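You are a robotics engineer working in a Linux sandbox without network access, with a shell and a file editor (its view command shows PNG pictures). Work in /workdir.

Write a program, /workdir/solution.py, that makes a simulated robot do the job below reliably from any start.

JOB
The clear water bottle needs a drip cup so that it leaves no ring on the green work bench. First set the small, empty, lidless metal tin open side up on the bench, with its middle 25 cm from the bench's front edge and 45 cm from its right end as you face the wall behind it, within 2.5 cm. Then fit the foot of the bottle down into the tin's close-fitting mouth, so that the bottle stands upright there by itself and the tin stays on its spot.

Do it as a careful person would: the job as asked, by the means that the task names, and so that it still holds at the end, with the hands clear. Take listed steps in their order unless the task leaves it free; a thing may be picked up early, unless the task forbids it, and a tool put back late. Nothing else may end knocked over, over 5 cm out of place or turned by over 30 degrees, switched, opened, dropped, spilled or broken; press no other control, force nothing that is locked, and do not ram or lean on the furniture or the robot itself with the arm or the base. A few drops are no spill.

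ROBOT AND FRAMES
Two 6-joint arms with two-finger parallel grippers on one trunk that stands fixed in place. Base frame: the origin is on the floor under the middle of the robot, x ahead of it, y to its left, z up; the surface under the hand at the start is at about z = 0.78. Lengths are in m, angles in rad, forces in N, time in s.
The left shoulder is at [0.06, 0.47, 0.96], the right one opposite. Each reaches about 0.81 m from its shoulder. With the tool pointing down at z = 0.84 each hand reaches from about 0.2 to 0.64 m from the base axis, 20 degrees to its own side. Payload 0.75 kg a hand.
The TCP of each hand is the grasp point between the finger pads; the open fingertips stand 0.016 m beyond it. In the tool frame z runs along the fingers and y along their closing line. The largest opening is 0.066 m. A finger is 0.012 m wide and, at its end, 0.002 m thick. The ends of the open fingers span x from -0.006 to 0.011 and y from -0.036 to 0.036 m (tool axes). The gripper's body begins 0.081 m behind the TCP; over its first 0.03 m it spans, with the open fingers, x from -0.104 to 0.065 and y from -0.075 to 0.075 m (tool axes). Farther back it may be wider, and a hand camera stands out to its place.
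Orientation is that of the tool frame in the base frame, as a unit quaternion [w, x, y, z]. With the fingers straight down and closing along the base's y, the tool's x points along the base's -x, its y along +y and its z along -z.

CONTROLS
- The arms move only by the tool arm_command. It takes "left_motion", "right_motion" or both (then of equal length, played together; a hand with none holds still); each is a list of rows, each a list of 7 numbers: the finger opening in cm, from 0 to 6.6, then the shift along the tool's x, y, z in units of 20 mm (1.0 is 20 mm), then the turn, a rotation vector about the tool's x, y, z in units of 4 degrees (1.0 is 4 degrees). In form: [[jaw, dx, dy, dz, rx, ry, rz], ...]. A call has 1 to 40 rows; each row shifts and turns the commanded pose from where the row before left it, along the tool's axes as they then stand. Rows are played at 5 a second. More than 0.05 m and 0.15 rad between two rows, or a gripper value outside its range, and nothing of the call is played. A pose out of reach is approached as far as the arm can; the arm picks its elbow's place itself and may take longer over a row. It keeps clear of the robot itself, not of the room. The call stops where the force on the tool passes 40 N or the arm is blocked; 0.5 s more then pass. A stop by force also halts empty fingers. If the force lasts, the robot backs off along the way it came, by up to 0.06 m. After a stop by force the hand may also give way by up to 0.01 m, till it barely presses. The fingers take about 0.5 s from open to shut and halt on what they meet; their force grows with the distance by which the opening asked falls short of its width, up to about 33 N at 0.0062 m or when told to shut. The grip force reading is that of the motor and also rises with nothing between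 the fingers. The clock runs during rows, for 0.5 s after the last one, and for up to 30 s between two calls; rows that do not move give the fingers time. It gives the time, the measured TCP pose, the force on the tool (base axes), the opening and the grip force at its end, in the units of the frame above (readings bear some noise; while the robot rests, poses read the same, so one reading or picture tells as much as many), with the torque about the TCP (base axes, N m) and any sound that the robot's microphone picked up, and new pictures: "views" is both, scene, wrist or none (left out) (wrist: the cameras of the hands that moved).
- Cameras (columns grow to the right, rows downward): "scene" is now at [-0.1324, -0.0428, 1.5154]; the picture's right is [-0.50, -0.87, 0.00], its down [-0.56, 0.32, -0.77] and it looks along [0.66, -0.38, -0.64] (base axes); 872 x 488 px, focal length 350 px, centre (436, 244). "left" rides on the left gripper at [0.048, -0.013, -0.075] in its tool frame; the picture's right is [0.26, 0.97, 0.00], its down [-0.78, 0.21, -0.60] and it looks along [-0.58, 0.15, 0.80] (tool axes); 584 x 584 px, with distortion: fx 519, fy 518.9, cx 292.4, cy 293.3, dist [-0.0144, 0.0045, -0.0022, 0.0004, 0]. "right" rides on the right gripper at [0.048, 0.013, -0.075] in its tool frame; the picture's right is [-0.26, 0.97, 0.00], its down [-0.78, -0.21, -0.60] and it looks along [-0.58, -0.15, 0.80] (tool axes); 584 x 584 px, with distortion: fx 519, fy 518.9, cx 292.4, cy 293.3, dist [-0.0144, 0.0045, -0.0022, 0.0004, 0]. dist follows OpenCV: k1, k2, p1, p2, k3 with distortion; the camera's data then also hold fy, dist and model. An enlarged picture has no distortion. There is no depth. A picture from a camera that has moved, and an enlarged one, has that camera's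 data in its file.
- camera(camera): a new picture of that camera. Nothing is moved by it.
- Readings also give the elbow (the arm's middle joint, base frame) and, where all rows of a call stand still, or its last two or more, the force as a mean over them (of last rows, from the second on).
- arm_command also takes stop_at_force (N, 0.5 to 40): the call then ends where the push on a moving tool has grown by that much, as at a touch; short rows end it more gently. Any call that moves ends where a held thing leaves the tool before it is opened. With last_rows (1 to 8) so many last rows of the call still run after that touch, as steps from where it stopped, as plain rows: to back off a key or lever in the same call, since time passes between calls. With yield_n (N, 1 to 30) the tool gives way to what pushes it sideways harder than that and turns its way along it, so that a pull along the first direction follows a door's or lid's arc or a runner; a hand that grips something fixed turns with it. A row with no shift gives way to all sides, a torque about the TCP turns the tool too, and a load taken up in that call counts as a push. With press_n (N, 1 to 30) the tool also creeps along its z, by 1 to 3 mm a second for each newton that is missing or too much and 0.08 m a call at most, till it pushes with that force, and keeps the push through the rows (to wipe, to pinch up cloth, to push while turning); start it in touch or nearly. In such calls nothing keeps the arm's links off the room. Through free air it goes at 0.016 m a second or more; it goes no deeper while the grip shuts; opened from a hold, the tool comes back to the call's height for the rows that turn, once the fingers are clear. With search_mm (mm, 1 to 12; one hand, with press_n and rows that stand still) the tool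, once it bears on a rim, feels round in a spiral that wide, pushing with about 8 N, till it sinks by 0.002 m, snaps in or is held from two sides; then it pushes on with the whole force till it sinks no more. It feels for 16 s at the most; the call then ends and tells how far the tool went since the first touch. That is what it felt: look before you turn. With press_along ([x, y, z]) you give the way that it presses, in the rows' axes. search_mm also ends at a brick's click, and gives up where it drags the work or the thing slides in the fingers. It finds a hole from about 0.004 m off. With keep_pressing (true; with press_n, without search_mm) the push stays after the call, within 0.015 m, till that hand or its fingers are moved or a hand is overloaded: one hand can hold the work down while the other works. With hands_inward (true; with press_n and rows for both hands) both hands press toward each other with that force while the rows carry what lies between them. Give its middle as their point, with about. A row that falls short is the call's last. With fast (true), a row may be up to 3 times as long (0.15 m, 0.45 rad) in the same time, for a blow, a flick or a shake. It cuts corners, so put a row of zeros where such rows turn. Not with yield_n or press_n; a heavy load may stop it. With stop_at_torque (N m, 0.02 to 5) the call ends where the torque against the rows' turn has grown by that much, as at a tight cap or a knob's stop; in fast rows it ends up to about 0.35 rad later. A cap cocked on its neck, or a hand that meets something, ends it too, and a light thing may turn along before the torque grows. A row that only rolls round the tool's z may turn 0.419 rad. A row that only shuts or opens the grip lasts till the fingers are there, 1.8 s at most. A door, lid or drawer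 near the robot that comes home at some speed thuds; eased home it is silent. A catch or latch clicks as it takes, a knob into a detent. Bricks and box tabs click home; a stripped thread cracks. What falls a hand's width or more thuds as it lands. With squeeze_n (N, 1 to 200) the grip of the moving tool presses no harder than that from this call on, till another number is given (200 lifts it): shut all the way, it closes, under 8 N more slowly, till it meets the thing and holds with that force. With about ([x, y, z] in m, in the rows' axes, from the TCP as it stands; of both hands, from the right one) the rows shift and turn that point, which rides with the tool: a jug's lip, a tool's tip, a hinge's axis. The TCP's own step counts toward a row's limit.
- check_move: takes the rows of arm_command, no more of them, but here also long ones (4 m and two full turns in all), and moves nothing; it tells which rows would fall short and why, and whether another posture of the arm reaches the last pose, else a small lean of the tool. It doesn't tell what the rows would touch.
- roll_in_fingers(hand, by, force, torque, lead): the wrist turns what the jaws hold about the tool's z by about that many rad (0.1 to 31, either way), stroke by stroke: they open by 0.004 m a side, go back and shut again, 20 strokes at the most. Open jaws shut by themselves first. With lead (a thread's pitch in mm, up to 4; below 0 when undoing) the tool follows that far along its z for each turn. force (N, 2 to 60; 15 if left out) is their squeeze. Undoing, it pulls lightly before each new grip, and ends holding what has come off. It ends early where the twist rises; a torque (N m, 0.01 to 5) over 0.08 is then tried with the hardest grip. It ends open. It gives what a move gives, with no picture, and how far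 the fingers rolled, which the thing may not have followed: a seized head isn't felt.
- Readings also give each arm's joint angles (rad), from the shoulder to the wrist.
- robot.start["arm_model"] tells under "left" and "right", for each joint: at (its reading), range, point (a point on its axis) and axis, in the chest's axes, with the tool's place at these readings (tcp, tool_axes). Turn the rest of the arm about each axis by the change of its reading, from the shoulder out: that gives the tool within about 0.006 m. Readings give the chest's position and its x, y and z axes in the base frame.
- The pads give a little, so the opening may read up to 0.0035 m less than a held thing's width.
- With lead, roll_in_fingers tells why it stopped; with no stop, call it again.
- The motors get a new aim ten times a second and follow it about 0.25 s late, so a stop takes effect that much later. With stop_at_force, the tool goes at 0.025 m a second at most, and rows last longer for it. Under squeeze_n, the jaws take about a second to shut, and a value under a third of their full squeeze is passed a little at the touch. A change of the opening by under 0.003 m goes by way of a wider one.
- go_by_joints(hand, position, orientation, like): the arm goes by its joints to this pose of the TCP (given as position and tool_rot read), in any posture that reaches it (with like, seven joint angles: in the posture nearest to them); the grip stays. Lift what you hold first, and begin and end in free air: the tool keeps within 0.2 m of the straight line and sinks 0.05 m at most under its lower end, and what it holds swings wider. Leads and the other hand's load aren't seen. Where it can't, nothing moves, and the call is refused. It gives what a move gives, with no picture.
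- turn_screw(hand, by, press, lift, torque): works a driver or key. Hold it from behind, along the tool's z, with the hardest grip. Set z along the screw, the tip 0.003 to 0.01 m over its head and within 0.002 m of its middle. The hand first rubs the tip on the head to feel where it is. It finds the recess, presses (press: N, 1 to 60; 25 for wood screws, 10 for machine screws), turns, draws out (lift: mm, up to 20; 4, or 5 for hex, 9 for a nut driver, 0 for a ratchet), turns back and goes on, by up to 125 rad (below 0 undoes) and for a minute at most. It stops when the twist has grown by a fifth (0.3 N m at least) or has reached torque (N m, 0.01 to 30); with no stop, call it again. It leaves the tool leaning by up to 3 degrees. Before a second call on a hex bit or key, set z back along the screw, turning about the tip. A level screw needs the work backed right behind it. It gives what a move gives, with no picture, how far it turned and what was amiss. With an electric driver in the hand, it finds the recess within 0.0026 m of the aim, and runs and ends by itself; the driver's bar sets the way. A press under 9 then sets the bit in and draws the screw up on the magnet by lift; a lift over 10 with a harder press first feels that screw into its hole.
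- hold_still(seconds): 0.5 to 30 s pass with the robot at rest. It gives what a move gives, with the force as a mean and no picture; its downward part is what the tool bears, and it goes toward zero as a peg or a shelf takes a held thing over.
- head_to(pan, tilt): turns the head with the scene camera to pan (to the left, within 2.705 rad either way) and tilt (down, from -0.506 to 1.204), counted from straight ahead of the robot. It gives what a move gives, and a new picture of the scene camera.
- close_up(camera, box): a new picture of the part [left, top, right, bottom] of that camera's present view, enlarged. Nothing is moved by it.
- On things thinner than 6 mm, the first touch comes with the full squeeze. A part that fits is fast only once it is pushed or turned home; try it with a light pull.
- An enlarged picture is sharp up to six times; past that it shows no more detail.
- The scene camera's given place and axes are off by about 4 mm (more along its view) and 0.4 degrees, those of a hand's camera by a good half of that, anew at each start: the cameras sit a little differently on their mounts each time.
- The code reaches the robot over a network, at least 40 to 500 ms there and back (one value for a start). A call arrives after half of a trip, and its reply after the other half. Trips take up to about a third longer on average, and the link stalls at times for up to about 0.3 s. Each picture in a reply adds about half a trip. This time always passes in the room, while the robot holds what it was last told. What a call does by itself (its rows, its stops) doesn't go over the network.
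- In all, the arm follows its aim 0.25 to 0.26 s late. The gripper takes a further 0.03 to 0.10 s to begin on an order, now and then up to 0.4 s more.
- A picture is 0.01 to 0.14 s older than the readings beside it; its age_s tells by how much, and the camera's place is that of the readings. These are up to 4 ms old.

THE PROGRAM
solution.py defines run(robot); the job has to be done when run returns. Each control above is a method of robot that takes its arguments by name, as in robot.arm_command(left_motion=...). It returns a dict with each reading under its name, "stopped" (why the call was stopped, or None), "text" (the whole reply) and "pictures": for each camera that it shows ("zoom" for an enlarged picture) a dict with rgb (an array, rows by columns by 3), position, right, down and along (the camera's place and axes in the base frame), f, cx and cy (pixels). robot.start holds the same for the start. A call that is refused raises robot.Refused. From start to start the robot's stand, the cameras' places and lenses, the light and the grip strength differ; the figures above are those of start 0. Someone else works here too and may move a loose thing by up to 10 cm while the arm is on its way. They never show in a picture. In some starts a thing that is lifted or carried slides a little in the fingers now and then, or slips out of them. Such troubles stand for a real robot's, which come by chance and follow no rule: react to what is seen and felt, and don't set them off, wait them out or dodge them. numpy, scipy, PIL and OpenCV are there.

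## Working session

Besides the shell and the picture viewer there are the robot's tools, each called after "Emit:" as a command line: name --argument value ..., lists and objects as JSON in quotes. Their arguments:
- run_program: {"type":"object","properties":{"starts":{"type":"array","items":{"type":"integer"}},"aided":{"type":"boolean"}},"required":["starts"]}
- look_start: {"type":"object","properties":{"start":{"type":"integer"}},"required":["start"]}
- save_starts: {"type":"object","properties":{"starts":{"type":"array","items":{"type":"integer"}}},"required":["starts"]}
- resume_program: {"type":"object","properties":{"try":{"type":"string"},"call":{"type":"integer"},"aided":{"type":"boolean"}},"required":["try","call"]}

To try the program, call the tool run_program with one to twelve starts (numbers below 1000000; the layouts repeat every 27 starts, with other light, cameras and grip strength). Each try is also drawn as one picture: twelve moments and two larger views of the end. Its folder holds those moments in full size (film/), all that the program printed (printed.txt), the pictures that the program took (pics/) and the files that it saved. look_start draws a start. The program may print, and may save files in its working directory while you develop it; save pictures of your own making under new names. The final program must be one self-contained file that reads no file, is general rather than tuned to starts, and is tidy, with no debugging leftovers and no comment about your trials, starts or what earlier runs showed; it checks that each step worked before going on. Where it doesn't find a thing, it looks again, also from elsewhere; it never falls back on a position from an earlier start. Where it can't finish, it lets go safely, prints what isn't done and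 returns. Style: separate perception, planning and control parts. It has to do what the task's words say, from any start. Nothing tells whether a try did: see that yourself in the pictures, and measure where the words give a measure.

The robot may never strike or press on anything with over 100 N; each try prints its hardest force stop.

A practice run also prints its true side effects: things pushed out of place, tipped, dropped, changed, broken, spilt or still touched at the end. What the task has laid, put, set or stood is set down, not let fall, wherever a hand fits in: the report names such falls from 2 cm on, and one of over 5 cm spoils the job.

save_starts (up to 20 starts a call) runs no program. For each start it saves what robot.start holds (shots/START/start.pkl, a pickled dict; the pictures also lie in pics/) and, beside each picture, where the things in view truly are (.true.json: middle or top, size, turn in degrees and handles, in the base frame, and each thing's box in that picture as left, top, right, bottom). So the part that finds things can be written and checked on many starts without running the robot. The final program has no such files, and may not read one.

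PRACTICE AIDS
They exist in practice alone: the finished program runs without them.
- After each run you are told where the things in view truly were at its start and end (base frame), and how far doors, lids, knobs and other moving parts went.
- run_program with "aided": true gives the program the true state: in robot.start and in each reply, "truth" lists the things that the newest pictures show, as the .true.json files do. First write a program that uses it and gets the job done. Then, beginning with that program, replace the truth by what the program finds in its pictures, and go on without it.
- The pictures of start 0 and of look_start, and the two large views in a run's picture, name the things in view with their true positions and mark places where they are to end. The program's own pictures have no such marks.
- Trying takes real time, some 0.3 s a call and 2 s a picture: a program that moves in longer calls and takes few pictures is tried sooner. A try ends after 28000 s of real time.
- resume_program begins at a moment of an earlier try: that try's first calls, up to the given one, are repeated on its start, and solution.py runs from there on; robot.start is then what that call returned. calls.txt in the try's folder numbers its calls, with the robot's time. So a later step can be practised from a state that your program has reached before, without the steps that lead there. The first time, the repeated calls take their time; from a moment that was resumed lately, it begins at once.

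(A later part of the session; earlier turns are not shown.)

```bash
cd /workdir && ls && ls src dev runs && wc -l src/*.py dev/*.py && cat src/a_head.py src/e_plan.py src/f_ctl.py
```

```text
dev
my
pics
runs
shots
solution.py
src
start0
dev:
ld.py
lib.py
rec.py
state.py
tr
x1.py
x2.py
x3.py
x4.py

runs:
002_start1
004_start0
005_start0
006_start0
007_start0
008_start0
009_start0
010_start0
011_start0

src:
a_head.py
b_bench.py
c_tin.py
d_bottle.py
e_plan.py
f_ctl.py
  122 src/a_head.py
   63 src/b_bench.py
   93 src/c_tin.py
  136 src/d_bottle.py
  124 src/e_plan.py
  112 src/f_ctl.py
   20 dev/ld.py
   41 dev/lib.py
   43 dev/rec.py
   28 dev/state.py
   29 dev/x1.py
   55 dev/x2.py
   76 dev/x3.py
   18 dev/x4.py
  960 total
"""Set the empty tin on its spot on the bench, then stand the water bottle in it.

Parts: geometry, perception (pictures to poses), planning (poses to hand poses),
control (hand poses to robot calls) and the job, which ties them together.
"""
from dataclasses import astuple, dataclass, replace

import cv2
import numpy as np
from scipy.ndimage import gaussian_filter1d, map_coordinates
from scipy.optimize import least_squares
from scipy.spatial.transform import Rotation

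# The job's measures (m).
BENCH_Z = 0.78
SPOT_FROM_FRONT = 0.25
SPOT_FROM_RIGHT = 0.45
SPOT_TOLERANCE = 0.025

# The shapes of the two things (m).
TIN_RADIUS = 0.0343
TIN_HEIGHT = 0.018
RIM_Z = BENCH_Z + TIN_HEIGHT
BOTTLE_RADIUS = 0.032
BOTTLE_HEIGHT = 0.216
CAP_RADIUS = 0.016
CAP_HEIGHT = 0.018
CAP_MIDDLE = BOTTLE_HEIGHT - CAP_HEIGHT / 2

UP = np.array([0.0, 0.0, 1.0])


# ---------------------------------------------------------------- geometry

def norm(vector):
    return float(np.linalg.norm(vector))


def unit(vector):
    return np.asarray(vector, float) / norm(vector)


def level(vector):
    """The horizontal part of a vector."""
    return np.array([vector[0], vector[1], 0.0])


def at_height(point, z):
    return np.array([point[0], point[1], z])


def angle_between(a, b):
    return float(np.arctan2(norm(np.cross(a, b)), np.dot(a, b)))


def turn_onto(a, b):
    """The smallest rotation that takes direction a to direction b."""
    return Rotation.align_vectors([b], [a])[0].as_matrix()


def cross_axes(axis):
    """Two unit vectors square to the axis and to each other."""
    first = unit(np.cross(np.eye(3)[np.argmin(np.abs(axis))], axis))
    return np.array([first, np.cross(axis, first)])


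def circle(centre, axis, radius, count=72):
    angles = np.linspace(0, 2 * np.pi, count, endpoint=False)
    return centre + radius * np.c_[np.cos(angles), np.sin(angles)] @ cross_axes(axis)


class View:
    """A picture, freed of distortion, with its pinhole camera."""

    def __init__(self, picture):
        self.origin = np.array(picture["position"], float)
        u, _, vt = np.linalg.svd(np.array([picture[k] for k in ("right", "down", "along")], float))
        self.axes = u @ vt
        self.focal = float(picture["f"])
        self.centre = np.array([picture["cx"], picture["cy"]], float) - 0.5
        rgb = np.ascontiguousarray(picture["rgb"], np.uint8)
        if picture.get("dist") is not None:
            matrix = np.diag([self.focal, self.focal, 1.0])
            matrix[:2, 2] = self.centre
            rgb = cv2.undistort(rgb, matrix, np.array(picture["dist"], float))
        self.rgb = rgb.astype(np.float32)
        self.size = np.array(rgb.shape[1::-1])

    def correct(self, turn, point, to):
        """Turn the camera about a point, then shift it so that this point comes to lie at `to`."""
        self.origin, self.axes = to + turn @ (self.origin - point), self.axes @ turn.T
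        return self

    def project(self, points):
        local = (np.asarray(points) - self.origin) @ self.axes.T
        return self.centre + self.focal * local[..., :2] / np.maximum(local[..., 2:], 1e-3)

    def rays(self, pixels):
        flat = (np.asarray(pixels, float) - self.centre) / self.focal
        return flat @ self.axes[:2] + self.axes[2]

    def on_plane(self, pixels, z):
        rays = self.rays(pixels)
        return self.origin + rays * (z - self.origin[2]) / rays[..., 2:]

    def pixels_per_metre(self, point):
        return self.focal / max((point - self.origin) @ self.axes[2], 0.03)

    def shows(self, pixels, margin=3):
        return np.all((pixels >= margin) & (pixels <= self.size - 1 - margin), axis=-1)

    def from_above(self, image, corner, cell, shape):
        """The image laid on a level grid (rows along x, columns along y), and where it is seen."""
        rows, columns = np.indices(shape)
        points = corner + cell * np.dstack([rows, columns, np.zeros(shape)])
        pixels = self.project(points).clip(-1e4, 1e4).astype(np.float32)
        return cv2.remap(image, pixels, None, cv2.INTER_LINEAR), self.shows(pixels)


def sample(image, pixels):
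    return map_coordinates(image, [pixels[..., 1], pixels[..., 0]], order=1, mode="nearest")


# ---------------------------------------------------------------- planning

@dataclass
class Pose:
    """A hand pose, its angles counted from the upright plane through the shoulder and the hand.

    lean: of the fingers, from straight down away from the shoulder. roll: about the fingers.
    swing: of the fingers out of that plane; while it is zero the forearm need not roll.
    """
    position: np.ndarray
    lean: float
    roll: float = 0.0
    swing: float = 0.0

    def shifted(self, by):
        return replace(self, position=self.position + by)

    def toward(self, other, share):
        return Pose(*(a + share * (b - a) for a, b in zip(astuple(self), astuple(other))))


class Linkage:
    """One arm's geometry. Its joints here are waist, shoulder, elbow and the hand's pitch, swing and roll."""

    def __init__(self, start, side):
        model = start["arm_model"][side]
        points = np.array(model["point"])
        self.shoulder = np.array(start["chest position"]) + points[1] @ np.array(start["chest axes"])
        self.upper, self.fore = norm(points[3] - points[1]), norm(points[5] - points[3])
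        self.hand = norm(points[5] - model["tcp"])

    def outward(self, point):
        return unit(level(point - self.shoulder))

    def plane(self, point):
        out = self.outward(point)
        return Rotation.from_euler("Z", np.arctan2(out[1], out[0]))

    def axes(self, pose):
        """The tool's x, y and z as the columns of a matrix."""
        turn = Rotation.from_euler("YXZ", [np.pi - pose.lean, pose.swing, pose.roll])
        return (self.plane(pose.position) * turn).as_matrix()

    def pose_at(self, position, axes):
        slope, swing, roll = (self.plane(position).inv() * Rotation.from_matrix(axes)).as_euler("YXZ")
        return Pose(position, np.pi - slope % (2 * np.pi), roll, swing)

    def wrist(self, pose):
        return pose.position - self.hand * self.axes(pose)[:, 2]

    def reaches(self, pose, spare=0.025):
        return norm(self.wrist(pose) - self.shoulder) < self.upper + self.fore - spare

    def joints(self, pose):
        wrist = self.wrist(pose) - self.shoulder
        waist = np.arctan2(wrist[1], wrist[0])
        elbow = np.arccos(np.clip((wrist @ wrist - self.upper ** 2 - self.fore ** 2)
                                  / (2 * self.upper * self.fore), -1, 0.995))
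        upper = (np.arctan2(norm(wrist[:2]), wrist[2])
                 - np.arctan2(self.fore * np.sin(elbow), self.upper + self.fore * np.cos(elbow)))
        hand = Rotation.from_euler("ZY", [waist, upper + elbow]).inv() * Rotation.from_matrix(self.axes(pose))
        return np.r_[waist, upper, elbow, hand.as_euler("YXZ")]

    def pose_of(self, joints):
        upper = Rotation.from_euler("ZY", joints[:2])
        fore = upper * Rotation.from_euler("Y", joints[2])
        hand = fore * Rotation.from_euler("YXZ", joints[3:])
        position = self.shoulder + upper.apply(self.upper * UP) + fore.apply(self.fore * UP) + hand.apply(self.hand * UP)
        return self.pose_at(position, hand.as_matrix())

    def lean_for(self, points, least, most):
        """The least lean with which the hand reaches all the points, or None."""
        return next((lean for lean in np.arange(least, most, 0.02)
                     if all(self.reaches(Pose(point, lean)) for point in points)), None)

    def drawn_back(self, pose, distance):
        return pose.shifted(-distance * self.axes(pose)[:, 2])

    def rest_pose(self):
        """High and to the side, where the arm hides nothing from the head."""
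        return Pose(self.shoulder + [0.27, 0.0, 0.26], 0.5)


def with_level_jaws(linkage, pose, error):
    """The pose, rolled so that the jaws truly close along a level line. `error` turns read axes into true ones."""
    rolls = np.linspace(-0.25, 0.25, 101)
    return min((replace(pose, roll=roll) for roll in rolls), key=lambda p: abs((error @ linkage.axes(p))[2, 1]))


def rim_grasp(linkage, mouth, lean, error):
    """The pose that pinches the tin's wall on the side away from the head, the fingertips just off its floor."""
    pose = with_level_jaws(linkage, Pose(mouth, lean), error)
    for _ in range(3):
        axes = error @ linkage.axes(pose)
        wall = mouth + TIN_RADIUS * np.sign(axes[0, 1]) * axes[:, 1]
        pad, corner = axes @ [0.002, 0.0, 0.010], axes @ [0.006, 0.0, 0.016]
        pose.position = at_height(wall - pad, mouth[2] - TIN_HEIGHT + 0.005 - corner[2])
    return pose


def cap_grasp(linkage, cap, lean, error):
    return with_level_jaws(linkage, Pose(cap - 0.002 * UP, lean), error)


def watching_pose(linkage, mouth):
    """A pose from which the hand's camera sees the tin from the side, across the head's line of sight."""
    side = np.sign(linkage.shoulder[1])
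    position = mouth + [-0.04, side * 0.16, 0.08]
    return Pose(position, linkage.lean_for([position], 0.3, 0.9), side * 0.3)


@dataclass
class Hold:
    """Where the bottle's foot and axis lie in the tool's frame."""
    foot: np.ndarray
    axis: np.ndarray


def pose_for_bottle(linkage, hold, foot, near, axis=UP):
    """The hand pose, turned least from the axes `near`, that gives the held bottle this foot and axis."""
    axes = turn_onto(near @ hold.axis, axis) @ near
    return linkage.pose_at(foot - axes @ hold.foot, axes)


# ---------------------------------------------------------------- control

OPEN, SHUT = 6.6, 0.0
# About how far (rad) each joint's command has to lead before the joint overcomes its friction.
STICTION = np.array([0.003, 0.011, 0.008, 0.003, 0.002, 0.003])


class Setback(Exception):
    """A step did not come out as planned."""


class Arm:
    """Moves one arm, keeping track of the pose it was told and of the pose it has."""

    def __init__(self, robot, side):
        self.robot, self.side = robot, side
        self.linkage = Linkage(robot.start, side)
        self.jaw = OPEN
        self.leads = np.array([-STICTION, STICTION])
        self.read(robot.start)
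        self.told = (self.position, self.axes)

    def read(self, reply):
        self.position = np.array(reply[f"{self.side}_position"])
        self.axes = Rotation.from_quat(np.roll(reply[f"{self.side}_tool_rot"], -1)).as_matrix()
        self.opening = reply[f"{self.side}_opening"]

    @property
    def pose(self):
        return self.linkage.pose_at(self.position, self.axes)

    @property
    def aim(self):
        return self.linkage.pose_at(*self.told)

    def play(self, poses, **options):
        """Run one row for each pose. A call that is stopped or falls short is a setback."""
        rows, (position, axes) = [], self.told
        for pose in poses:
            next_axes = self.linkage.axes(pose)
            shift = axes.T @ (pose.position - position) / 0.02
            turn = Rotation.from_matrix(axes.T @ next_axes).as_rotvec(degrees=True) / 4
            rows.append([float(value) for value in (self.jaw, *shift, *turn)])
            position, axes = pose.position, next_axes
        reply = self.robot.arm_command(**{f"{self.side}_motion": rows}, **options)
        self.read(reply)
        trouble = reply["stopped"] or ("out of reach" in reply["text"] and "out of reach")
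        self.told = (self.position, self.axes) if trouble else (position, axes)
        if trouble:
            raise Setback(f"the {self.side} arm stopped: {trouble}")

    def move(self, pose, speed=0.15):
        """Go straight to a pose, easing in and out."""
        start = self.aim
        turn = Rotation.from_matrix(self.told[1].T @ self.linkage.axes(pose)).magnitude()
        count = int(np.clip(np.ceil(max(norm(pose.position - start.position) / (0.2 * speed), turn / 0.07)), 2, 38))
        shares = (1 - np.cos(np.linspace(0, np.pi, count + 1)[1:])) / 2
        self.play([start.toward(pose, share) for share in shares] + [pose])
        lead = self.linkage.joints(self.aim) - self.linkage.joints(self.pose)
        self.leads += lead - np.clip(lead, *self.leads)

    def nudge(self, pose, speed=0.04):
        """A short move that leads each joint by its load and friction, and learns these from the outcome."""
        wanted, before = self.linkage.joints(pose), self.linkage.joints(self.pose)
        way, joint = (wanted > before).astype(int), np.arange(6)
        moving = np.abs(wanted - before) > 0.3 * STICTION.clip(max=0.005)
        aim = self.linkage.pose_of(np.where(moving, wanted + self.leads[way, joint], self.linkage.joints(self.aim)))
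        start = self.aim
        count = int(np.clip(np.ceil(max(norm(aim.position - start.position) / (0.2 * speed),
                                        np.abs(wanted - before)[3:].max() / 0.04)), 2, 38))
        self.play([start.toward(aim, share) for share in np.linspace(0, 1, count + 1)[1:]] + [aim])
        self.leads[way, joint] += np.where(moving, wanted - self.linkage.joints(self.pose), 0)
        width = np.clip(self.leads[1] - self.leads[0], 0.5 * STICTION, 4 * STICTION)
        self.leads[1 - way, joint] = self.leads[way, joint] + np.where(way, -width, width)

    def settle(self, pose, tolerance=0.0015, tries=4):
        for _ in range(tries):
            self.nudge(pose)
            if norm(self.position - pose.position) < tolerance:
                break

    def grip(self, jaw, **options):
        self.jaw = jaw
        self.play([self.aim] * 3, **options)

    def look(self):
        return View(self.robot.camera(camera=self.side)["pictures"][self.side])


class Head:
    """Points the scene camera and takes enlarged pictures with it."""

    def __init__(self, robot):
        self.robot = robot
        self.view = View(robot.start["pictures"]["scene"])

    def face(self, point):
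        way = point - self.view.origin
        tilt = min(np.arctan2(-way[2], norm(way[:2])), 1.2)
        reply = self.robot.head_to(pan=float(np.arctan2(way[1], way[0])), tilt=float(tilt))
        self.view = View(reply["pictures"]["scene"])
        return self.view

    def zoom(self, points, margin):
        """An enlarged view that holds the points with a margin (m) around them."""
        points = np.atleast_2d(points)
        pixels, spare = self.view.project(points), margin * self.view.pixels_per_metre(points.mean(axis=0))
        low = np.clip(pixels.min(axis=0) - spare, 0, self.view.size - 40)
        high = np.clip(pixels.max(axis=0) + spare, low + 40, self.view.size)
        return View(self.robot.close_up(camera="scene", box=[int(v) for v in (*low, *high)])["pictures"]["zoom"])
```

```bash
cd /workdir && cat src/b_bench.py src/c_tin.py src/d_bottle.py
```

```text
# ---------------------------------------------------------------- perception: the bench

MAP_CORNER = np.array([0.05, -0.95, BENCH_Z])
MAP_CELL = 0.002
MAP_SHAPE = (500, 900)


@dataclass
class Bench:
    """The top's front right corner and its directions to the back and to the left."""
    corner: np.ndarray
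    back: np.ndarray
    left: np.ndarray

    def measures(self, point):
        """A point's distances from the front edge and from the right end."""
        return np.array([(point - self.corner) @ self.back, (point - self.corner) @ self.left])

    def holds(self, point):
        return bool(np.all(self.measures(point) > 0.01))


def green_top(view):
    """The map cells that show the bare green top. Its hue is taken from the picture itself."""
    rgb, seen = view.from_above(cv2.GaussianBlur(view.rgb, (0, 0), 0.8), MAP_CORNER, MAP_CELL, MAP_SHAPE)
    logs = np.log(rgb + 8)
    green = cv2.medianBlur(logs[..., 1] - 0.62 * logs[..., 0] - 0.38 * logs[..., 2], 5)
    dull, vivid = np.percentile(green[seen], [30, 88])
    mask = seen & (green >= (dull + vivid) / 2)
    yellow = logs[..., 0] - logs[..., 2]
    mask &= yellow < np.median(yellow[mask]) + 0.3
    mask = cv2.morphologyEx(np.uint8(mask), cv2.MORPH_OPEN, np.ones((5, 5), np.uint8))
    count, labels, stats, _ = cv2.connectedComponentsWithStats(mask)
    return (labels == 1 + stats[1:, cv2.CC_STAT_AREA].argmax() if count > 1 else mask > 0), seen


def first_edge(mask, seen):
    """The line row = slope * column + offset along which the mask begins, or None."""
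    rows = mask.argmax(axis=0)
    columns = np.flatnonzero((rows > 5) & seen[np.maximum(rows - 5, 0), np.arange(mask.shape[1])])
    if len(columns) < 60:
        return None
    rows = rows[columns] - 0.5
    votes = [(np.abs(rest - offset) < 1.5)
             for rest in (rows - slope * columns for slope in np.linspace(-0.3, 0.3, 61)) for offset in rest[::6]]
    on_line = max(votes, key=np.sum)
    for _ in range(3):
        if on_line.sum() < 60:
            return None
        line = np.polyfit(columns[on_line], rows[on_line], 1)
        on_line = np.abs(np.polyval(line, columns) - rows) < 1.5
    return line


def find_bench(view):
    mask, seen = green_top(view)
    front, end = first_edge(mask, seen), first_edge(mask.T, seen.T)
    if front is None or end is None or abs(front[0] + end[0]) > 0.05:
        return None
    row, column = np.linalg.solve([[1, -front[0]], [-end[0], 1]], [front[1], end[1]])
    return Bench(MAP_CORNER + MAP_CELL * np.array([row, column, 0]), unit([1, -front[0], 0]), unit([-end[0], 1, 0]))


# ---------------------------------------------------------------- perception: the tin

@dataclass
class Rim:
    """The tin's mouth: its middle, its axis and the share of it that was seen."""
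    centre: np.ndarray
    axis: np.ndarray
    seen: float


def bright_lines(view, near):
    """How far each pixel stands out as part of a line as thin as the tin's bright rim."""
    grey = np.log(cv2.GaussianBlur(view.rgb.mean(axis=2), (0, 0), 0.8) + 20)
    width = 2 * int(np.clip(0.0012 * view.pixels_per_metre(near), 3, 7)) + 3
    return cv2.morphologyEx(grey, cv2.MORPH_TOPHAT, cv2.getStructuringElement(cv2.MORPH_ELLIPSE, (width, width)))


def ring_candidates(view, lines, near, reach, doubt, count=3):
    """Likely rims as rings of pixels. `doubt` is how far (rad) the camera may be turned from its reading."""
    cell, half = 0.001, int(1.45 * TIN_RADIUS / 0.001)
    side = 2 * (int(reach / cell) + half) + 1
    corner = at_height(near - cell * (side // 2), near[2])
    spread = cv2.dilate(np.clip(lines - 0.04, 0, 0.15), np.ones((2, 2), np.uint8))
    flat = cv2.GaussianBlur(view.from_above(spread, corner, cell, (side, side))[0], (0, 0), 1.0)
    ahead = unit(level(near - view.origin))[:2]
    frame = np.array([ahead, [-ahead[1], ahead[0]]])
    ring = circle(np.zeros(3), UP, TIN_RADIUS / cell)[:, :2]
    found = []
    for width in 1 + doubt * np.linspace(-1.5, 1.5, 7 if doubt > 0.03 else 1):
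        for depth in 1 + doubt * np.linspace(-2, 2, 7 if doubt > 0.03 else 1):
            for skew in doubt * np.linspace(-1, 1, 3 if doubt > 0.03 else 1):
                shape = width * ring @ np.array([[depth, 0], [skew, 1]]) @ frame
                template = np.zeros((2 * half + 1, 2 * half + 1), np.float32)
                for scale, weight in ((1.2, -0.5), (0.8, -0.5), (1.0, 1.0)):
                    cv2.polylines(template, [np.int32(np.round(scale * shape[:, ::-1] + half))], True, weight)
                match = cv2.matchTemplate(flat, template / template.clip(0).sum(), cv2.TM_CCORR)
                for _ in range(count):
                    _, score, _, place = cv2.minMaxLoc(match)
                    found.append((score, shape + place[::-1] + half))
                    cv2.circle(match, place, 15, -1.0, -1)
    rings = []
    for _, shape in sorted(found, key=lambda item: -item[0]):
        if len(rings) < count and all(norm((shape - other).mean(axis=0)) > 8 for other in rings):
            rings.append(shape)
    return [view.project(corner + cell * np.c_[shape, np.zeros(len(shape))]) for shape in rings]


def ring_normals(pixels):
    along = np.roll(pixels, -1, axis=0) - np.roll(pixels, 1, axis=0)
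    return along[:, ::-1] * [1, -1] / np.linalg.norm(along, axis=1, keepdims=True)


def fit_circle(view, pixels, rim, doubt):
    """The pose of the rim that passes through these pixels, and each pixel's miss (m)."""
    rays = view.rays(pixels)

    def misses(x):
        axis = unit([x[3], x[4], 1])
        hits = view.origin + rays * ((x[:3] - view.origin) @ axis / (rays @ axis))[:, None]
        return np.linalg.norm(hits - x[:3], axis=1) - TIN_RADIUS

    x = least_squares(lambda x: np.r_[misses(x) / 0.0003, x[3:] / doubt],
                      np.r_[rim.centre, rim.axis[:2] / rim.axis[2]], loss="soft_l1", x_scale=0.01).x
    return Rim(x[:3], unit([x[3], x[4], 1]), rim.seen), np.abs(misses(x))


def snap_rim(view, lines, ring, z, doubt):
    """Draw a rough ring of pixels onto the bright line nearby."""
    rim, _ = fit_circle(view, ring, Rim(view.on_plane(ring, z).mean(axis=0), UP, 0.0), doubt)
    for reach in (0.003, 0.0018, 0.0012):
        pixels = view.project(circle(rim.centre, rim.axis, TIN_RADIUS, 90))
        steps = np.linspace(-1, 1, 41) * max(reach * view.pixels_per_metre(rim.centre), 2.5)
        probes = pixels[:, None] + steps[:, None] * ring_normals(pixels)[:, None]
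        values = gaussian_filter1d(sample(lines, probes), 0.7 / (steps[1] - steps[0]), axis=1, mode="nearest")
        peaks = probes[np.arange(len(pixels)), values.argmax(axis=1)]
        good = (values.max(axis=1) > np.maximum(values[:, 0], values[:, -1]) + 0.04) & view.shows(peaks)
        if good.sum() < 15:
            return replace(rim, seen=0.0)
        rim, misses = fit_circle(view, peaks[good], rim, doubt)
        rim.seen = np.sum(misses < max(0.0005, 0.8 / view.pixels_per_metre(rim.centre))) / len(pixels)
    return rim


def find_rims(view, near, reach, doubt=0.01, least_seen=0.55):
    """Rims of the tin's size within `reach` of a point, the best first."""
    lines = bright_lines(view, near)
    rims = [snap_rim(view, lines, ring, near[2], doubt) for ring in ring_candidates(view, lines, near, reach, doubt)]
    slack = 0.03 + 2 * doubt * norm(level(near - view.origin))
    rims = [rim for rim in rims if rim.seen >= least_seen and abs(rim.centre[2] - near[2]) < slack
            and angle_between(rim.axis, UP) < 0.08 + 2 * doubt]
    return sorted(rims, key=lambda rim: -rim.seen)


# ---------------------------------------------------------------- perception: the bottle

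# The bottle's two convex parts, each as (radius, height above the foot).
BODY_PROFILE = ((0.027, 0.0), (0.030, 0.004), (0.0318, 0.012), (0.0322, 0.115), (0.0313, 0.138), (0.0125, 0.191))
SHOULDER_TOP = 0.175
CAP_PROFILE = ((CAP_RADIUS, BOTTLE_HEIGHT - CAP_HEIGHT), (CAP_RADIUS - 0.0005, BOTTLE_HEIGHT - 0.0005))


@dataclass
class Bottle:
    """The middle of the bottle's foot, its axis and the share of its outline that was seen."""
    foot: np.ndarray
    axis: np.ndarray
    seen: float = 0.0

    def point(self, height):
        return self.foot + height * self.axis

    @property
    def cap(self):
        return self.point(CAP_MIDDLE)

    @property
    def tilt(self):
        return angle_between(self.axis, UP)


def paleness(view):
    return np.log(cv2.GaussianBlur(view.rgb[..., 1:].mean(axis=2), (0, 0), 0.8) + 40)


def yellowness(view):
    red, green, blue = np.moveaxis(cv2.GaussianBlur(view.rgb, (0, 0), 0.8), 2, 0)
    return np.maximum(np.minimum(red, green) - blue - 0.5 * np.abs(red - green), 0) / 150


def outline(view, bottle, profile, count):
    """Points on one part's silhouette, in space, with their outward normals in the picture."""
    points = np.vstack([circle(bottle.point(height), bottle.axis, radius) for radius, height in profile])
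    hull = cv2.convexHull(np.float32(view.project(points)), returnPoints=False)[:, 0]
    points = points[np.r_[hull, hull[0]]]
    lengths = np.r_[0, np.cumsum(np.linalg.norm(np.diff(points, axis=0), axis=1))]
    stations = np.linspace(0, lengths[-1], count, endpoint=False)
    points = np.column_stack([np.interp(stations, lengths, column) for column in points.T])
    pixels = view.project(points)
    normals = ring_normals(pixels)
    return points, normals * np.sign(np.sum(normals * (pixels - pixels.mean(axis=0))))


def edges_near(view, image, points, normals, reach):
    """For each outline point, the strongest outward fall of the image within reach (m), and its size."""
    span = np.ceil(max(reach * view.pixels_per_metre(points.mean(axis=0)), 2.0)) + 3
    steps = np.arange(-span, span + 0.1, 0.25)
    probes = view.project(points)[:, None] + steps[:, None] * normals[:, None]
    falls = -gaussian_filter1d(sample(image, probes), 4.0, axis=1, order=1, mode="nearest") * 16
    falls[:, np.abs(steps) > span - 3] = 0
    falls[~view.shows(probes)] = 0
    return probes[np.arange(len(points)), falls.argmax(axis=1)], falls.max(axis=1)


def fit_bottle(views, guess, reach, body=True, cap=True, height_doubt=0.02, tilt_doubt=0.2, hidden=-1.0):
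    """Draw a guessed bottle onto its edges in one or more views. Its lowest `hidden` metres are left out."""
    parts = [(view, paleness(view), BODY_PROFILE, 160) for view in views if body]
    parts += [(view, yellowness(view), CAP_PROFILE, 50) for view in views if cap]
    bottle = guess

    def moved(x, points):
        return Rotation.from_rotvec(x[3:] @ cross_axes(bottle.axis)).apply(points - pivot) + pivot + x[:3]

    def misses(x):
        return np.concatenate([np.sum((view.project(moved(x, points)) - edges) * normals, axis=1)
                               / view.pixels_per_metre(pivot) for view, points, normals, edges in matches])

    def costs(x):
        foot, top = moved(x, np.array([bottle.foot, bottle.point(1.0)]))
        scaled = misses(x) / max(0.0004, reach / 8)
        return np.r_[np.sign(scaled) * np.sqrt(np.log1p(scaled ** 2)),
                     (foot[2] - guess.foot[2]) / height_doubt, (top - foot - guess.axis) / tilt_doubt]

    for reach in np.maximum(reach * np.array([1, 0.6, 0.3, 0.1, 0]), 0.0015):
        pivot = bottle.point(BOTTLE_HEIGHT / 3) if body else bottle.cap
        matches, expected = [], 0
        for view, image, profile, count in parts:
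            points, normals = outline(view, bottle, profile, count)
            heights = (points - bottle.foot) @ bottle.axis
            wanted = view.shows(view.project(points)) & (heights > hidden)
            if profile is BODY_PROFILE:
                wanted &= heights < SHOULDER_TOP
            edges, falls = edges_near(view, image, points, normals, reach)
            good = wanted & (falls > 0.08)
            matches.append((view, points[good], normals[good], edges[good]))
            expected += wanted.sum()
        if sum(len(match[1]) for match in matches) < 20:
            return replace(bottle, seen=0.0)
        x = least_squares(costs, np.zeros(5), x_scale=[0.002] * 3 + [0.02] * 2, max_nfev=40).x
        seen = np.sum(np.abs(misses(x)) < 0.001) / expected
        foot, top = moved(x, np.array([bottle.foot, bottle.point(1.0)]))
        bottle = Bottle(foot, top - foot, seen)
    return bottle


def yellow_spots(view, least_width):
    """Middle and width (pixels) of each compact yellow patch."""
    yellow, spots = yellowness(view), []
    for threshold in (0.3, 0.45, 0.2):
        mask = np.uint8(yellow > threshold)
        kernel = np.ones((max(3, int(least_width / 6)),) * 2, np.uint8)
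        mask = cv2.morphologyEx(cv2.morphologyEx(mask, cv2.MORPH_CLOSE, kernel), cv2.MORPH_OPEN, kernel)
        for contour in cv2.findContours(mask, cv2.RETR_EXTERNAL, cv2.CHAIN_APPROX_NONE)[0]:
            middle, sides, _ = cv2.minAreaRect(contour)
            compact = cv2.contourArea(contour) > 0.35 * max(sides) ** 2
            if compact and max(sides) > least_width and all(norm(middle - m) > w / 4 for m, w in spots):
                spots.append((np.array(middle), max(sides)))
    return spots


def find_cap(view, expected):
    """The bottle as told by its cap alone, in a near view from a hand, or None."""
    fits = []
    for middle, width in yellow_spots(view, 40):
        centre = view.origin + view.rays(middle) * view.focal * 2.1 * CAP_RADIUS / width
        if norm(centre - expected.cap) < 0.15:
            guess = Bottle(centre - CAP_MIDDLE * expected.axis, expected.axis)
            fits.append(fit_bottle([view], guess, 0.004, body=False, height_doubt=1.0, tilt_doubt=0.08))
    return max((fit for fit in fits if fit.seen > 0.7), key=lambda fit: fit.seen, default=None)


def find_standing_bottle(view, bench):
    fits = []
    for middle, width in yellow_spots(view, 6):
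        cap = view.on_plane(middle, BENCH_Z + CAP_MIDDLE)
        if bench.holds(cap) and 1.4 < width / view.pixels_per_metre(cap) / CAP_RADIUS < 3.2:
            fits.append(fit_bottle([view], Bottle(at_height(cap, BENCH_Z), UP), 0.012, height_doubt=0.001, tilt_doubt=0.01))
    return max((fit for fit in fits if fit.seen > 0.55), key=lambda fit: fit.seen, default=None)
```

```bash
cd /workdir && cat dev/x3.py dev/x4.py dev/rec.py dev/state.py dev/tr dev/ld.py
```

```text
OFFSET=np.array([0,0,0.])
def T(n):
    for t in REC.last.get('truth') or []:
        if n in t['name']: return t
def show(tag):
    note(tag,*[(n,T(n)['centre'],T(n)['tilt']) for n in ('used-up','water bottle','lid') if T(n)])
def scene_tin(H,near,reach=.12):
    v=H.zoom(near,reach+.04);r=find_rims(v,near,reach,.01,.45)
    return v.on_plane(v.project(r[0].centre),RIM_Z) if r else None
def run(robot):
    L,R,H=Arm(robot,'left'),Arm(robot,'right'),Head(robot)
    for a in (L,R): a.move(a.linkage.rest_pose())
    bench=find_bench(H.face(np.array([.5,-.1,.8])))
    spot=at_height(bench.corner+.25*bench.back+.45*bench.left,RIM_Z)
    area=np.array([bench.corner+a*bench.back+b*bench.left for a in (0,.6) for b in (0,.9)])
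    v=H.zoom(area,0.0);show('survey')
    tin=find_rims(v,spot,.45,.01,.3)[0];tin=scene_tin(H,v.on_plane(v.project(tin.centre),RIM_Z),.04)
    bot=find_standing_bottle(v,bench);note(spot,tin,bot)
    for k in range(4):
        lean=L.linkage.lean_for([tin+.03,spot+[.03,.02,0]],.45,.9);note('lean',lean)
        over=Pose(tin,lean)
        if k==0: L.move(L.linkage.drawn_back(over,.13))
        L.move(L.linkage.drawn_back(over,.06))
        v=L.look();show('hand');rims=find_rims(v,tin,.05,.1,.6)
        if rims and norm(rims[0].centre-tin)<.03:
            again=find_rims(L.look(),tin,.05,.1,.6)
            if again and norm(again[0].centre-rims[0].centre)<.002: break
        L.move(L.linkage.drawn_back(over,.13));tin=scene_tin(H,tin)
    rim=rims[0];err=turn_onto(rim.axis,UP)
    mouth=L.position+err@(rim.centre-L.position);note(rim,mouth)
    g=rim_grasp(L.linkage,mouth,lean,err);note(g)
    L.move(g.shifted(.025*UP));L.settle(g.shifted(.025*UP),.003)
    rims=find_rims(L.look().correct(err,L.position,L.position),mouth,.02,.01,.3);show('above');note(rims[:1])
    L.jaw=3.0;L.settle(g);L.look();show('at rim');H.zoom(tin,.08)
    L.grip(SHUT);L.look();show('shut');g=L.pose
    L.settle(g.shifted(.015*UP),.004);L.look();show('lifted');H.zoom(tin,.08)
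    p=rim_grasp(L.linkage,mouth+spot-tin,lean,err)
    L.move(L.aim.shifted(level(p.position-g.position)),.08);L.settle(p.shifted(.012*UP),.003);L.look();show('carried');H.zoom(spot,.08)
    L.settle(p);L.look();show('down')
    L.grip(2.0);L.move(L.aim.shifted(.06*UP),.08)
    L.jaw=OPEN
    L.move(watching_pose(L.linkage,spot));tin=scene_tin(H,spot,.04);show('released');note(bench.measures(tin))
    rim=find_rims(L.look(),tin,.06,.1)[0];werr=turn_onto(rim.axis,UP);wc=rim.centre;note(rim)
    for k in range(4):
        lean=R.linkage.lean_for([bot.cap+.04*UP,at_height(tin,bot.cap[2]+.04)],.85,1.5);note('lean',lean)
        c=Pose(bot.cap,lean)
        R.move(R.linkage.drawn_back(c,.07))
        b=find_cap(R.look(),bot);show('hand');note(b)
        if b and norm(b.cap-bot.cap)<.035:
            again=find_cap(R.look(),bot)
            if again and norm(again.cap-b.cap)<.002: break
        R.move(R.linkage.drawn_back(c,.15));bot=find_standing_bottle(H.zoom([bot.foot,bot.cap],.13),bench);note(bot)
    for k,d in enumerate((.04,0)):
        err=turn_onto(b.axis,UP);cap=R.position+err@(b.cap-R.position);note(b,cap)
        g=cap_grasp(R.linkage,cap,lean,err);R.settle(R.linkage.drawn_back(g,d),.003 if d else .0015)
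        b=find_cap(R.look(),bot)
    note(b and b.cap);show('at cap');H.zoom([bot.foot,bot.cap],.05)
    R.grip(SHUT);R.look();show('shut');g=R.pose
    R.settle(g.shifted(.03*UP),.003,6);R.look();show('lifted');H.zoom([bot.foot,bot.cap],.06)
    p=g.shifted(.03*UP+level(tin-bot.foot))
    R.move(R.aim.shifted(level(tin-bot.foot)),.06);R.settle(p,.003)
    b=Bottle(tin+.012*UP,UP)
    def measure(b,reach,hidden=-1):
        vs=[H.zoom([tin,tin+.2*UP],.06),L.look().correct(werr,wc,tin)];show('look')
        for v in vs:
            r=find_rims(v,tin,.02,.005,.3)[0];v.correct(np.eye(3),r.centre,tin);note(r)
        b=fit_bottle(vs,b,reach,cap=False,hidden=hidden);note('foot-tin',np.round(1e3*(b.foot-tin),1),'axis',b.axis,'seen',b.seen,'mid-tin',np.round(1e3*(b.point(.1065)-tin),1));return b
    for k in range(4):
        b=measure(b,.02)
        hold=Hold(R.axes.T@(b.foot-b.cap),R.axes.T@b.axis);mouth=R.position+tin-b.cap+OFFSET
        if norm(level(b.foot-tin-OFFSET))<.0012 and b.tilt<.02: break
        R.settle(pose_for_bottle(R.linkage,hold,mouth+.008*UP,R.pose),.001);b=Bottle(tin+.008*UP,UP)
    for h in (.003,-.002,-.007,-.012,-.017,-.019):
        R.nudge(pose_for_bottle(R.linkage,hold,mouth+h*UP,R.pose));f=R.position+R.axes@hold.foot-mouth+OFFSET;note('pred',np.round(1e3*f,1))
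        b=measure(Bottle(tin+f,R.axes@hold.axis),.005,-f[2]+.002)
    R.grip(OPEN);R.look();show('open');R.move(R.linkage.drawn_back(R.aim,.08),.08);R.move(R.linkage.rest_pose());measure(Bottle(tin-.017*UP,UP),.005,.02);H.zoom(tin,.07);show('end')
def run(robot):
    L,R,H=resumed(robot);H.zoom(np.array([.47,-.08,.9]),.15);show('begin')
    R.leads=np.array([[-3,-39,-16,-12,-2,-3],[3,2,3,0,2,3]])*1e-3
    f,ax,tin=rel();A0=R.axes
    hold=Hold(R.axes.T@(-CAP_MIDDLE*ax),R.axes.T@ax);mouth=R.position-CAP_MIDDLE*ax-f;tin0=tin
    def go(x,y,h,learn=True,say=True):
        keep=R.leads.copy()
        R.nudge(pose_for_bottle(R.linkage,hold,mouth+1e-3*np.array([x,y,h]),Rotation.from_euler('z',yaw,degrees=True).as_matrix()@A0))
        if not learn: R.leads=keep
        f,ax,tin=rel();TRACE.pop();pred=1e3*(R.position+R.axes@hold.foot-mouth)
        if say: note(np.array((x,y,h)).round(1),'pred',pred.round(1),'true',np.round(1e3*f,1),'tilt',np.degrees(ax[:2]).round(1),'tin',np.round(1e3*(tin-tin0))[:2],T('used-up')['tilt'],'yaw',T('used-up')['yaw'],T('water bottle')['yaw'],REC.last['right_contact_force'][2])
        return pred,pred-1e3*f
    d=np.zeros(3)
    for yaw in (-26,-26,-26,-26,-19,-19,-12,-12,-6,-6):
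        go(d[0],d[1],8,say=False);_,d=go(d[0],d[1],3,say=False);_,d=go(d[0],d[1],0,say=False);go(d[0],d[1],-2)
        p,e=go(d[0],d[1],-7,False)
        if p[2]<-5.5:
            go(d[0],d[1],-12,False);go(d[0],d[1],-16,False)


# ---- development recorder
import pickle, traceback
np.set_printoptions(precision=4, suppress=True, linewidth=200)
class Rec:
    def __init__(s, robot):
        s.r = robot; s.start = robot.start; s.Refused = robot.Refused; s.log = [('start', '', {}, robot.start)]; s.last = robot.start
    def __getattr__(s, name):
        f = getattr(s.r, name)
        def call(**kw):
            r = f(**kw)
            s.log.append((name, '/'.join(x.name for x in traceback.extract_stack()[-6:-1]), kw, r)); s.last = r
            return r
        return call
    def dump(s):
        out = []
        for n, w, kw, r in s.log:
            r = dict(r)
            r['pictures'] = {k: {**p, 'rgb': cv2.imencode('.png', p['rgb'])[1]} for k, p in (r.get('pictures') or {}).items()}
            out.append((n, w, kw, r))
        pickle.dump(out, open('log.pkl', 'wb'))
TRACE = []
def note(*a): TRACE.append(f"#{len(REC.log)-1} " + ' '.join(str(x) for x in a))
_play = Arm.play
def play(self, poses, **o):
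    before = self.linkage.joints(self.pose)
    try: _play(self, poses, **o)
    finally:
        r = REC.last; q = self.linkage.joints(self.pose)
        note(r['time'], self.side[0], '/'.join(x.name for x in traceback.extract_stack()[-3:-1]), self.position, 'lag', np.round(1e3*(self.position-poses[-1].position),1), 'dq', np.round(1e3*(q-before)).astype(int), 'lead', np.round(1e3*(self.linkage.joints(poses[-1])-q)).astype(int), 'open', self.opening, r[self.side+'_grasp_force'], 'F', r[self.side+'_contact_force'], r['stopped'] or '', *[l for l in r['text'].split('\n') if 'sound' in l or 'heard' in l or 'reach' in l])
Arm.play = play
_nudge = Arm.nudge
def nudge(self, pose, *a, **k):
    _nudge(self, pose, *a, **k); TRACE[-1] += ' MISS %s' % np.round(1e3*(self.position-pose.position),1)
Arm.nudge = nudge
_run = run
def run(robot):
    global REC
    REC = Rec(robot)
    try: _run(REC)
    finally:
        REC.dump(); open('trace.txt', 'w').write('\n'.join(TRACE) + '\n')
exec(open('/workdir/dev/ld.py').read())
L=load(sys.argv[1]);n=int(sys.argv[2])
class F: start=L[0][3]
told={};jaw={}
for s in ('left','right'):
    a=Arm(F,s);p,R=a.told;j=6.6
    for name,w,kw,r in L[1:n+1]:
        for row in kw.get(s+'_motion',[]):
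            p=p+R@np.array(row[1:4])*.02;R=R@Rotation.from_rotvec(np.array(row[4:])*4,degrees=True).as_matrix();j=row[0]
        if s+'_motion' in kw and r['stopped']: a.read(r);p,R=a.position,a.axes
    told[s]=(p.tolist(),R.tolist(),j)
print('MODEL=',L[0][3]['arm_model']);print('TOLD=',told)
print('''
def resumed(robot):
    robot.start.setdefault('arm_model',MODEL);arms=[]
    for s in ('left','right'):
        a=Arm(robot,s);a.told=(np.array(TOLD[s][0]),np.array(TOLD[s][1]));a.jaw=TOLD[s][2];arms.append(a)
    robot.start['pictures']=robot.camera(camera='scene')['pictures']
    return (*arms,Head(robot))
def T(n):
    for t in REC.last.get('truth') or []:
        if n in t['name']: return t
def rel():
    mid=np.array(T('water bottle')['centre']);lid=np.array(T('lid')['centre']);ax=unit(lid-mid);tin=at_height(T('used-up')['centre'],RIM_Z)
    return mid-ax*.1065-tin,ax,tin
def show(tag):
    f,ax,tin=rel();note(tag,'TRUE foot-tin',np.round(1e3*f,1),'axis',ax[:2].round(3),'tin',T('used-up')['centre'],T('used-up')['tilt'],T('water bottle')['foot_top_z'])
''')
#!/bin/bash
sed -E "s/np.float64//g; s/array//g; s/([0-9]\.[0-9]{4})[0-9]+/\1/g; s/nudge\/nudge/N/; s/ +/ /g; s/\[ /[/g; s/ lag \[[^]]*\]//" /workdir/runs/$1*/trace.txt
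import glob,pickle,json,time,sys
for _f in sorted(glob.glob('/workdir/src/*.py')): exec(compile(open(_f).read(),_f,'exec'))
np.set_printoptions(precision=4, suppress=True, linewidth=170)
def shot(s):
    d=pickle.load(open(f'/workdir/shots/{s}/start.pkl','rb'));T={}
    for c in ['scene','left','right']:
        for t in json.load(open(f'/workdir/shots/{s}/pics/000_{c}.true.json'))['things']: T[t['name']]=t
    return d,T
def tr(r,n):
    for t in r.get('truth') or []:
        if n in t['name']: return t
def dots(im,px,col=(0,0,255),r=1):
    for p in px: cv2.circle(im,(int(round(p[0]*8)),int(round(p[1]*8))),int(r*8),col,-1,cv2.LINE_AA,3)
def bgr(v): return v.rgb[:,:,::-1].astype(np.uint8).copy()
def load(run):
    L=pickle.load(open(glob.glob(f'/workdir/runs/{run}*/log.pkl')[0],'rb'))
    for e in L:
        for p in e[3]['pictures'].values(): p['rgb']=cv2.imdecode(p['rgb'],1)
    return L
def pic(L,i): return View(list(L[i][3]['pictures'].values())[0])
```

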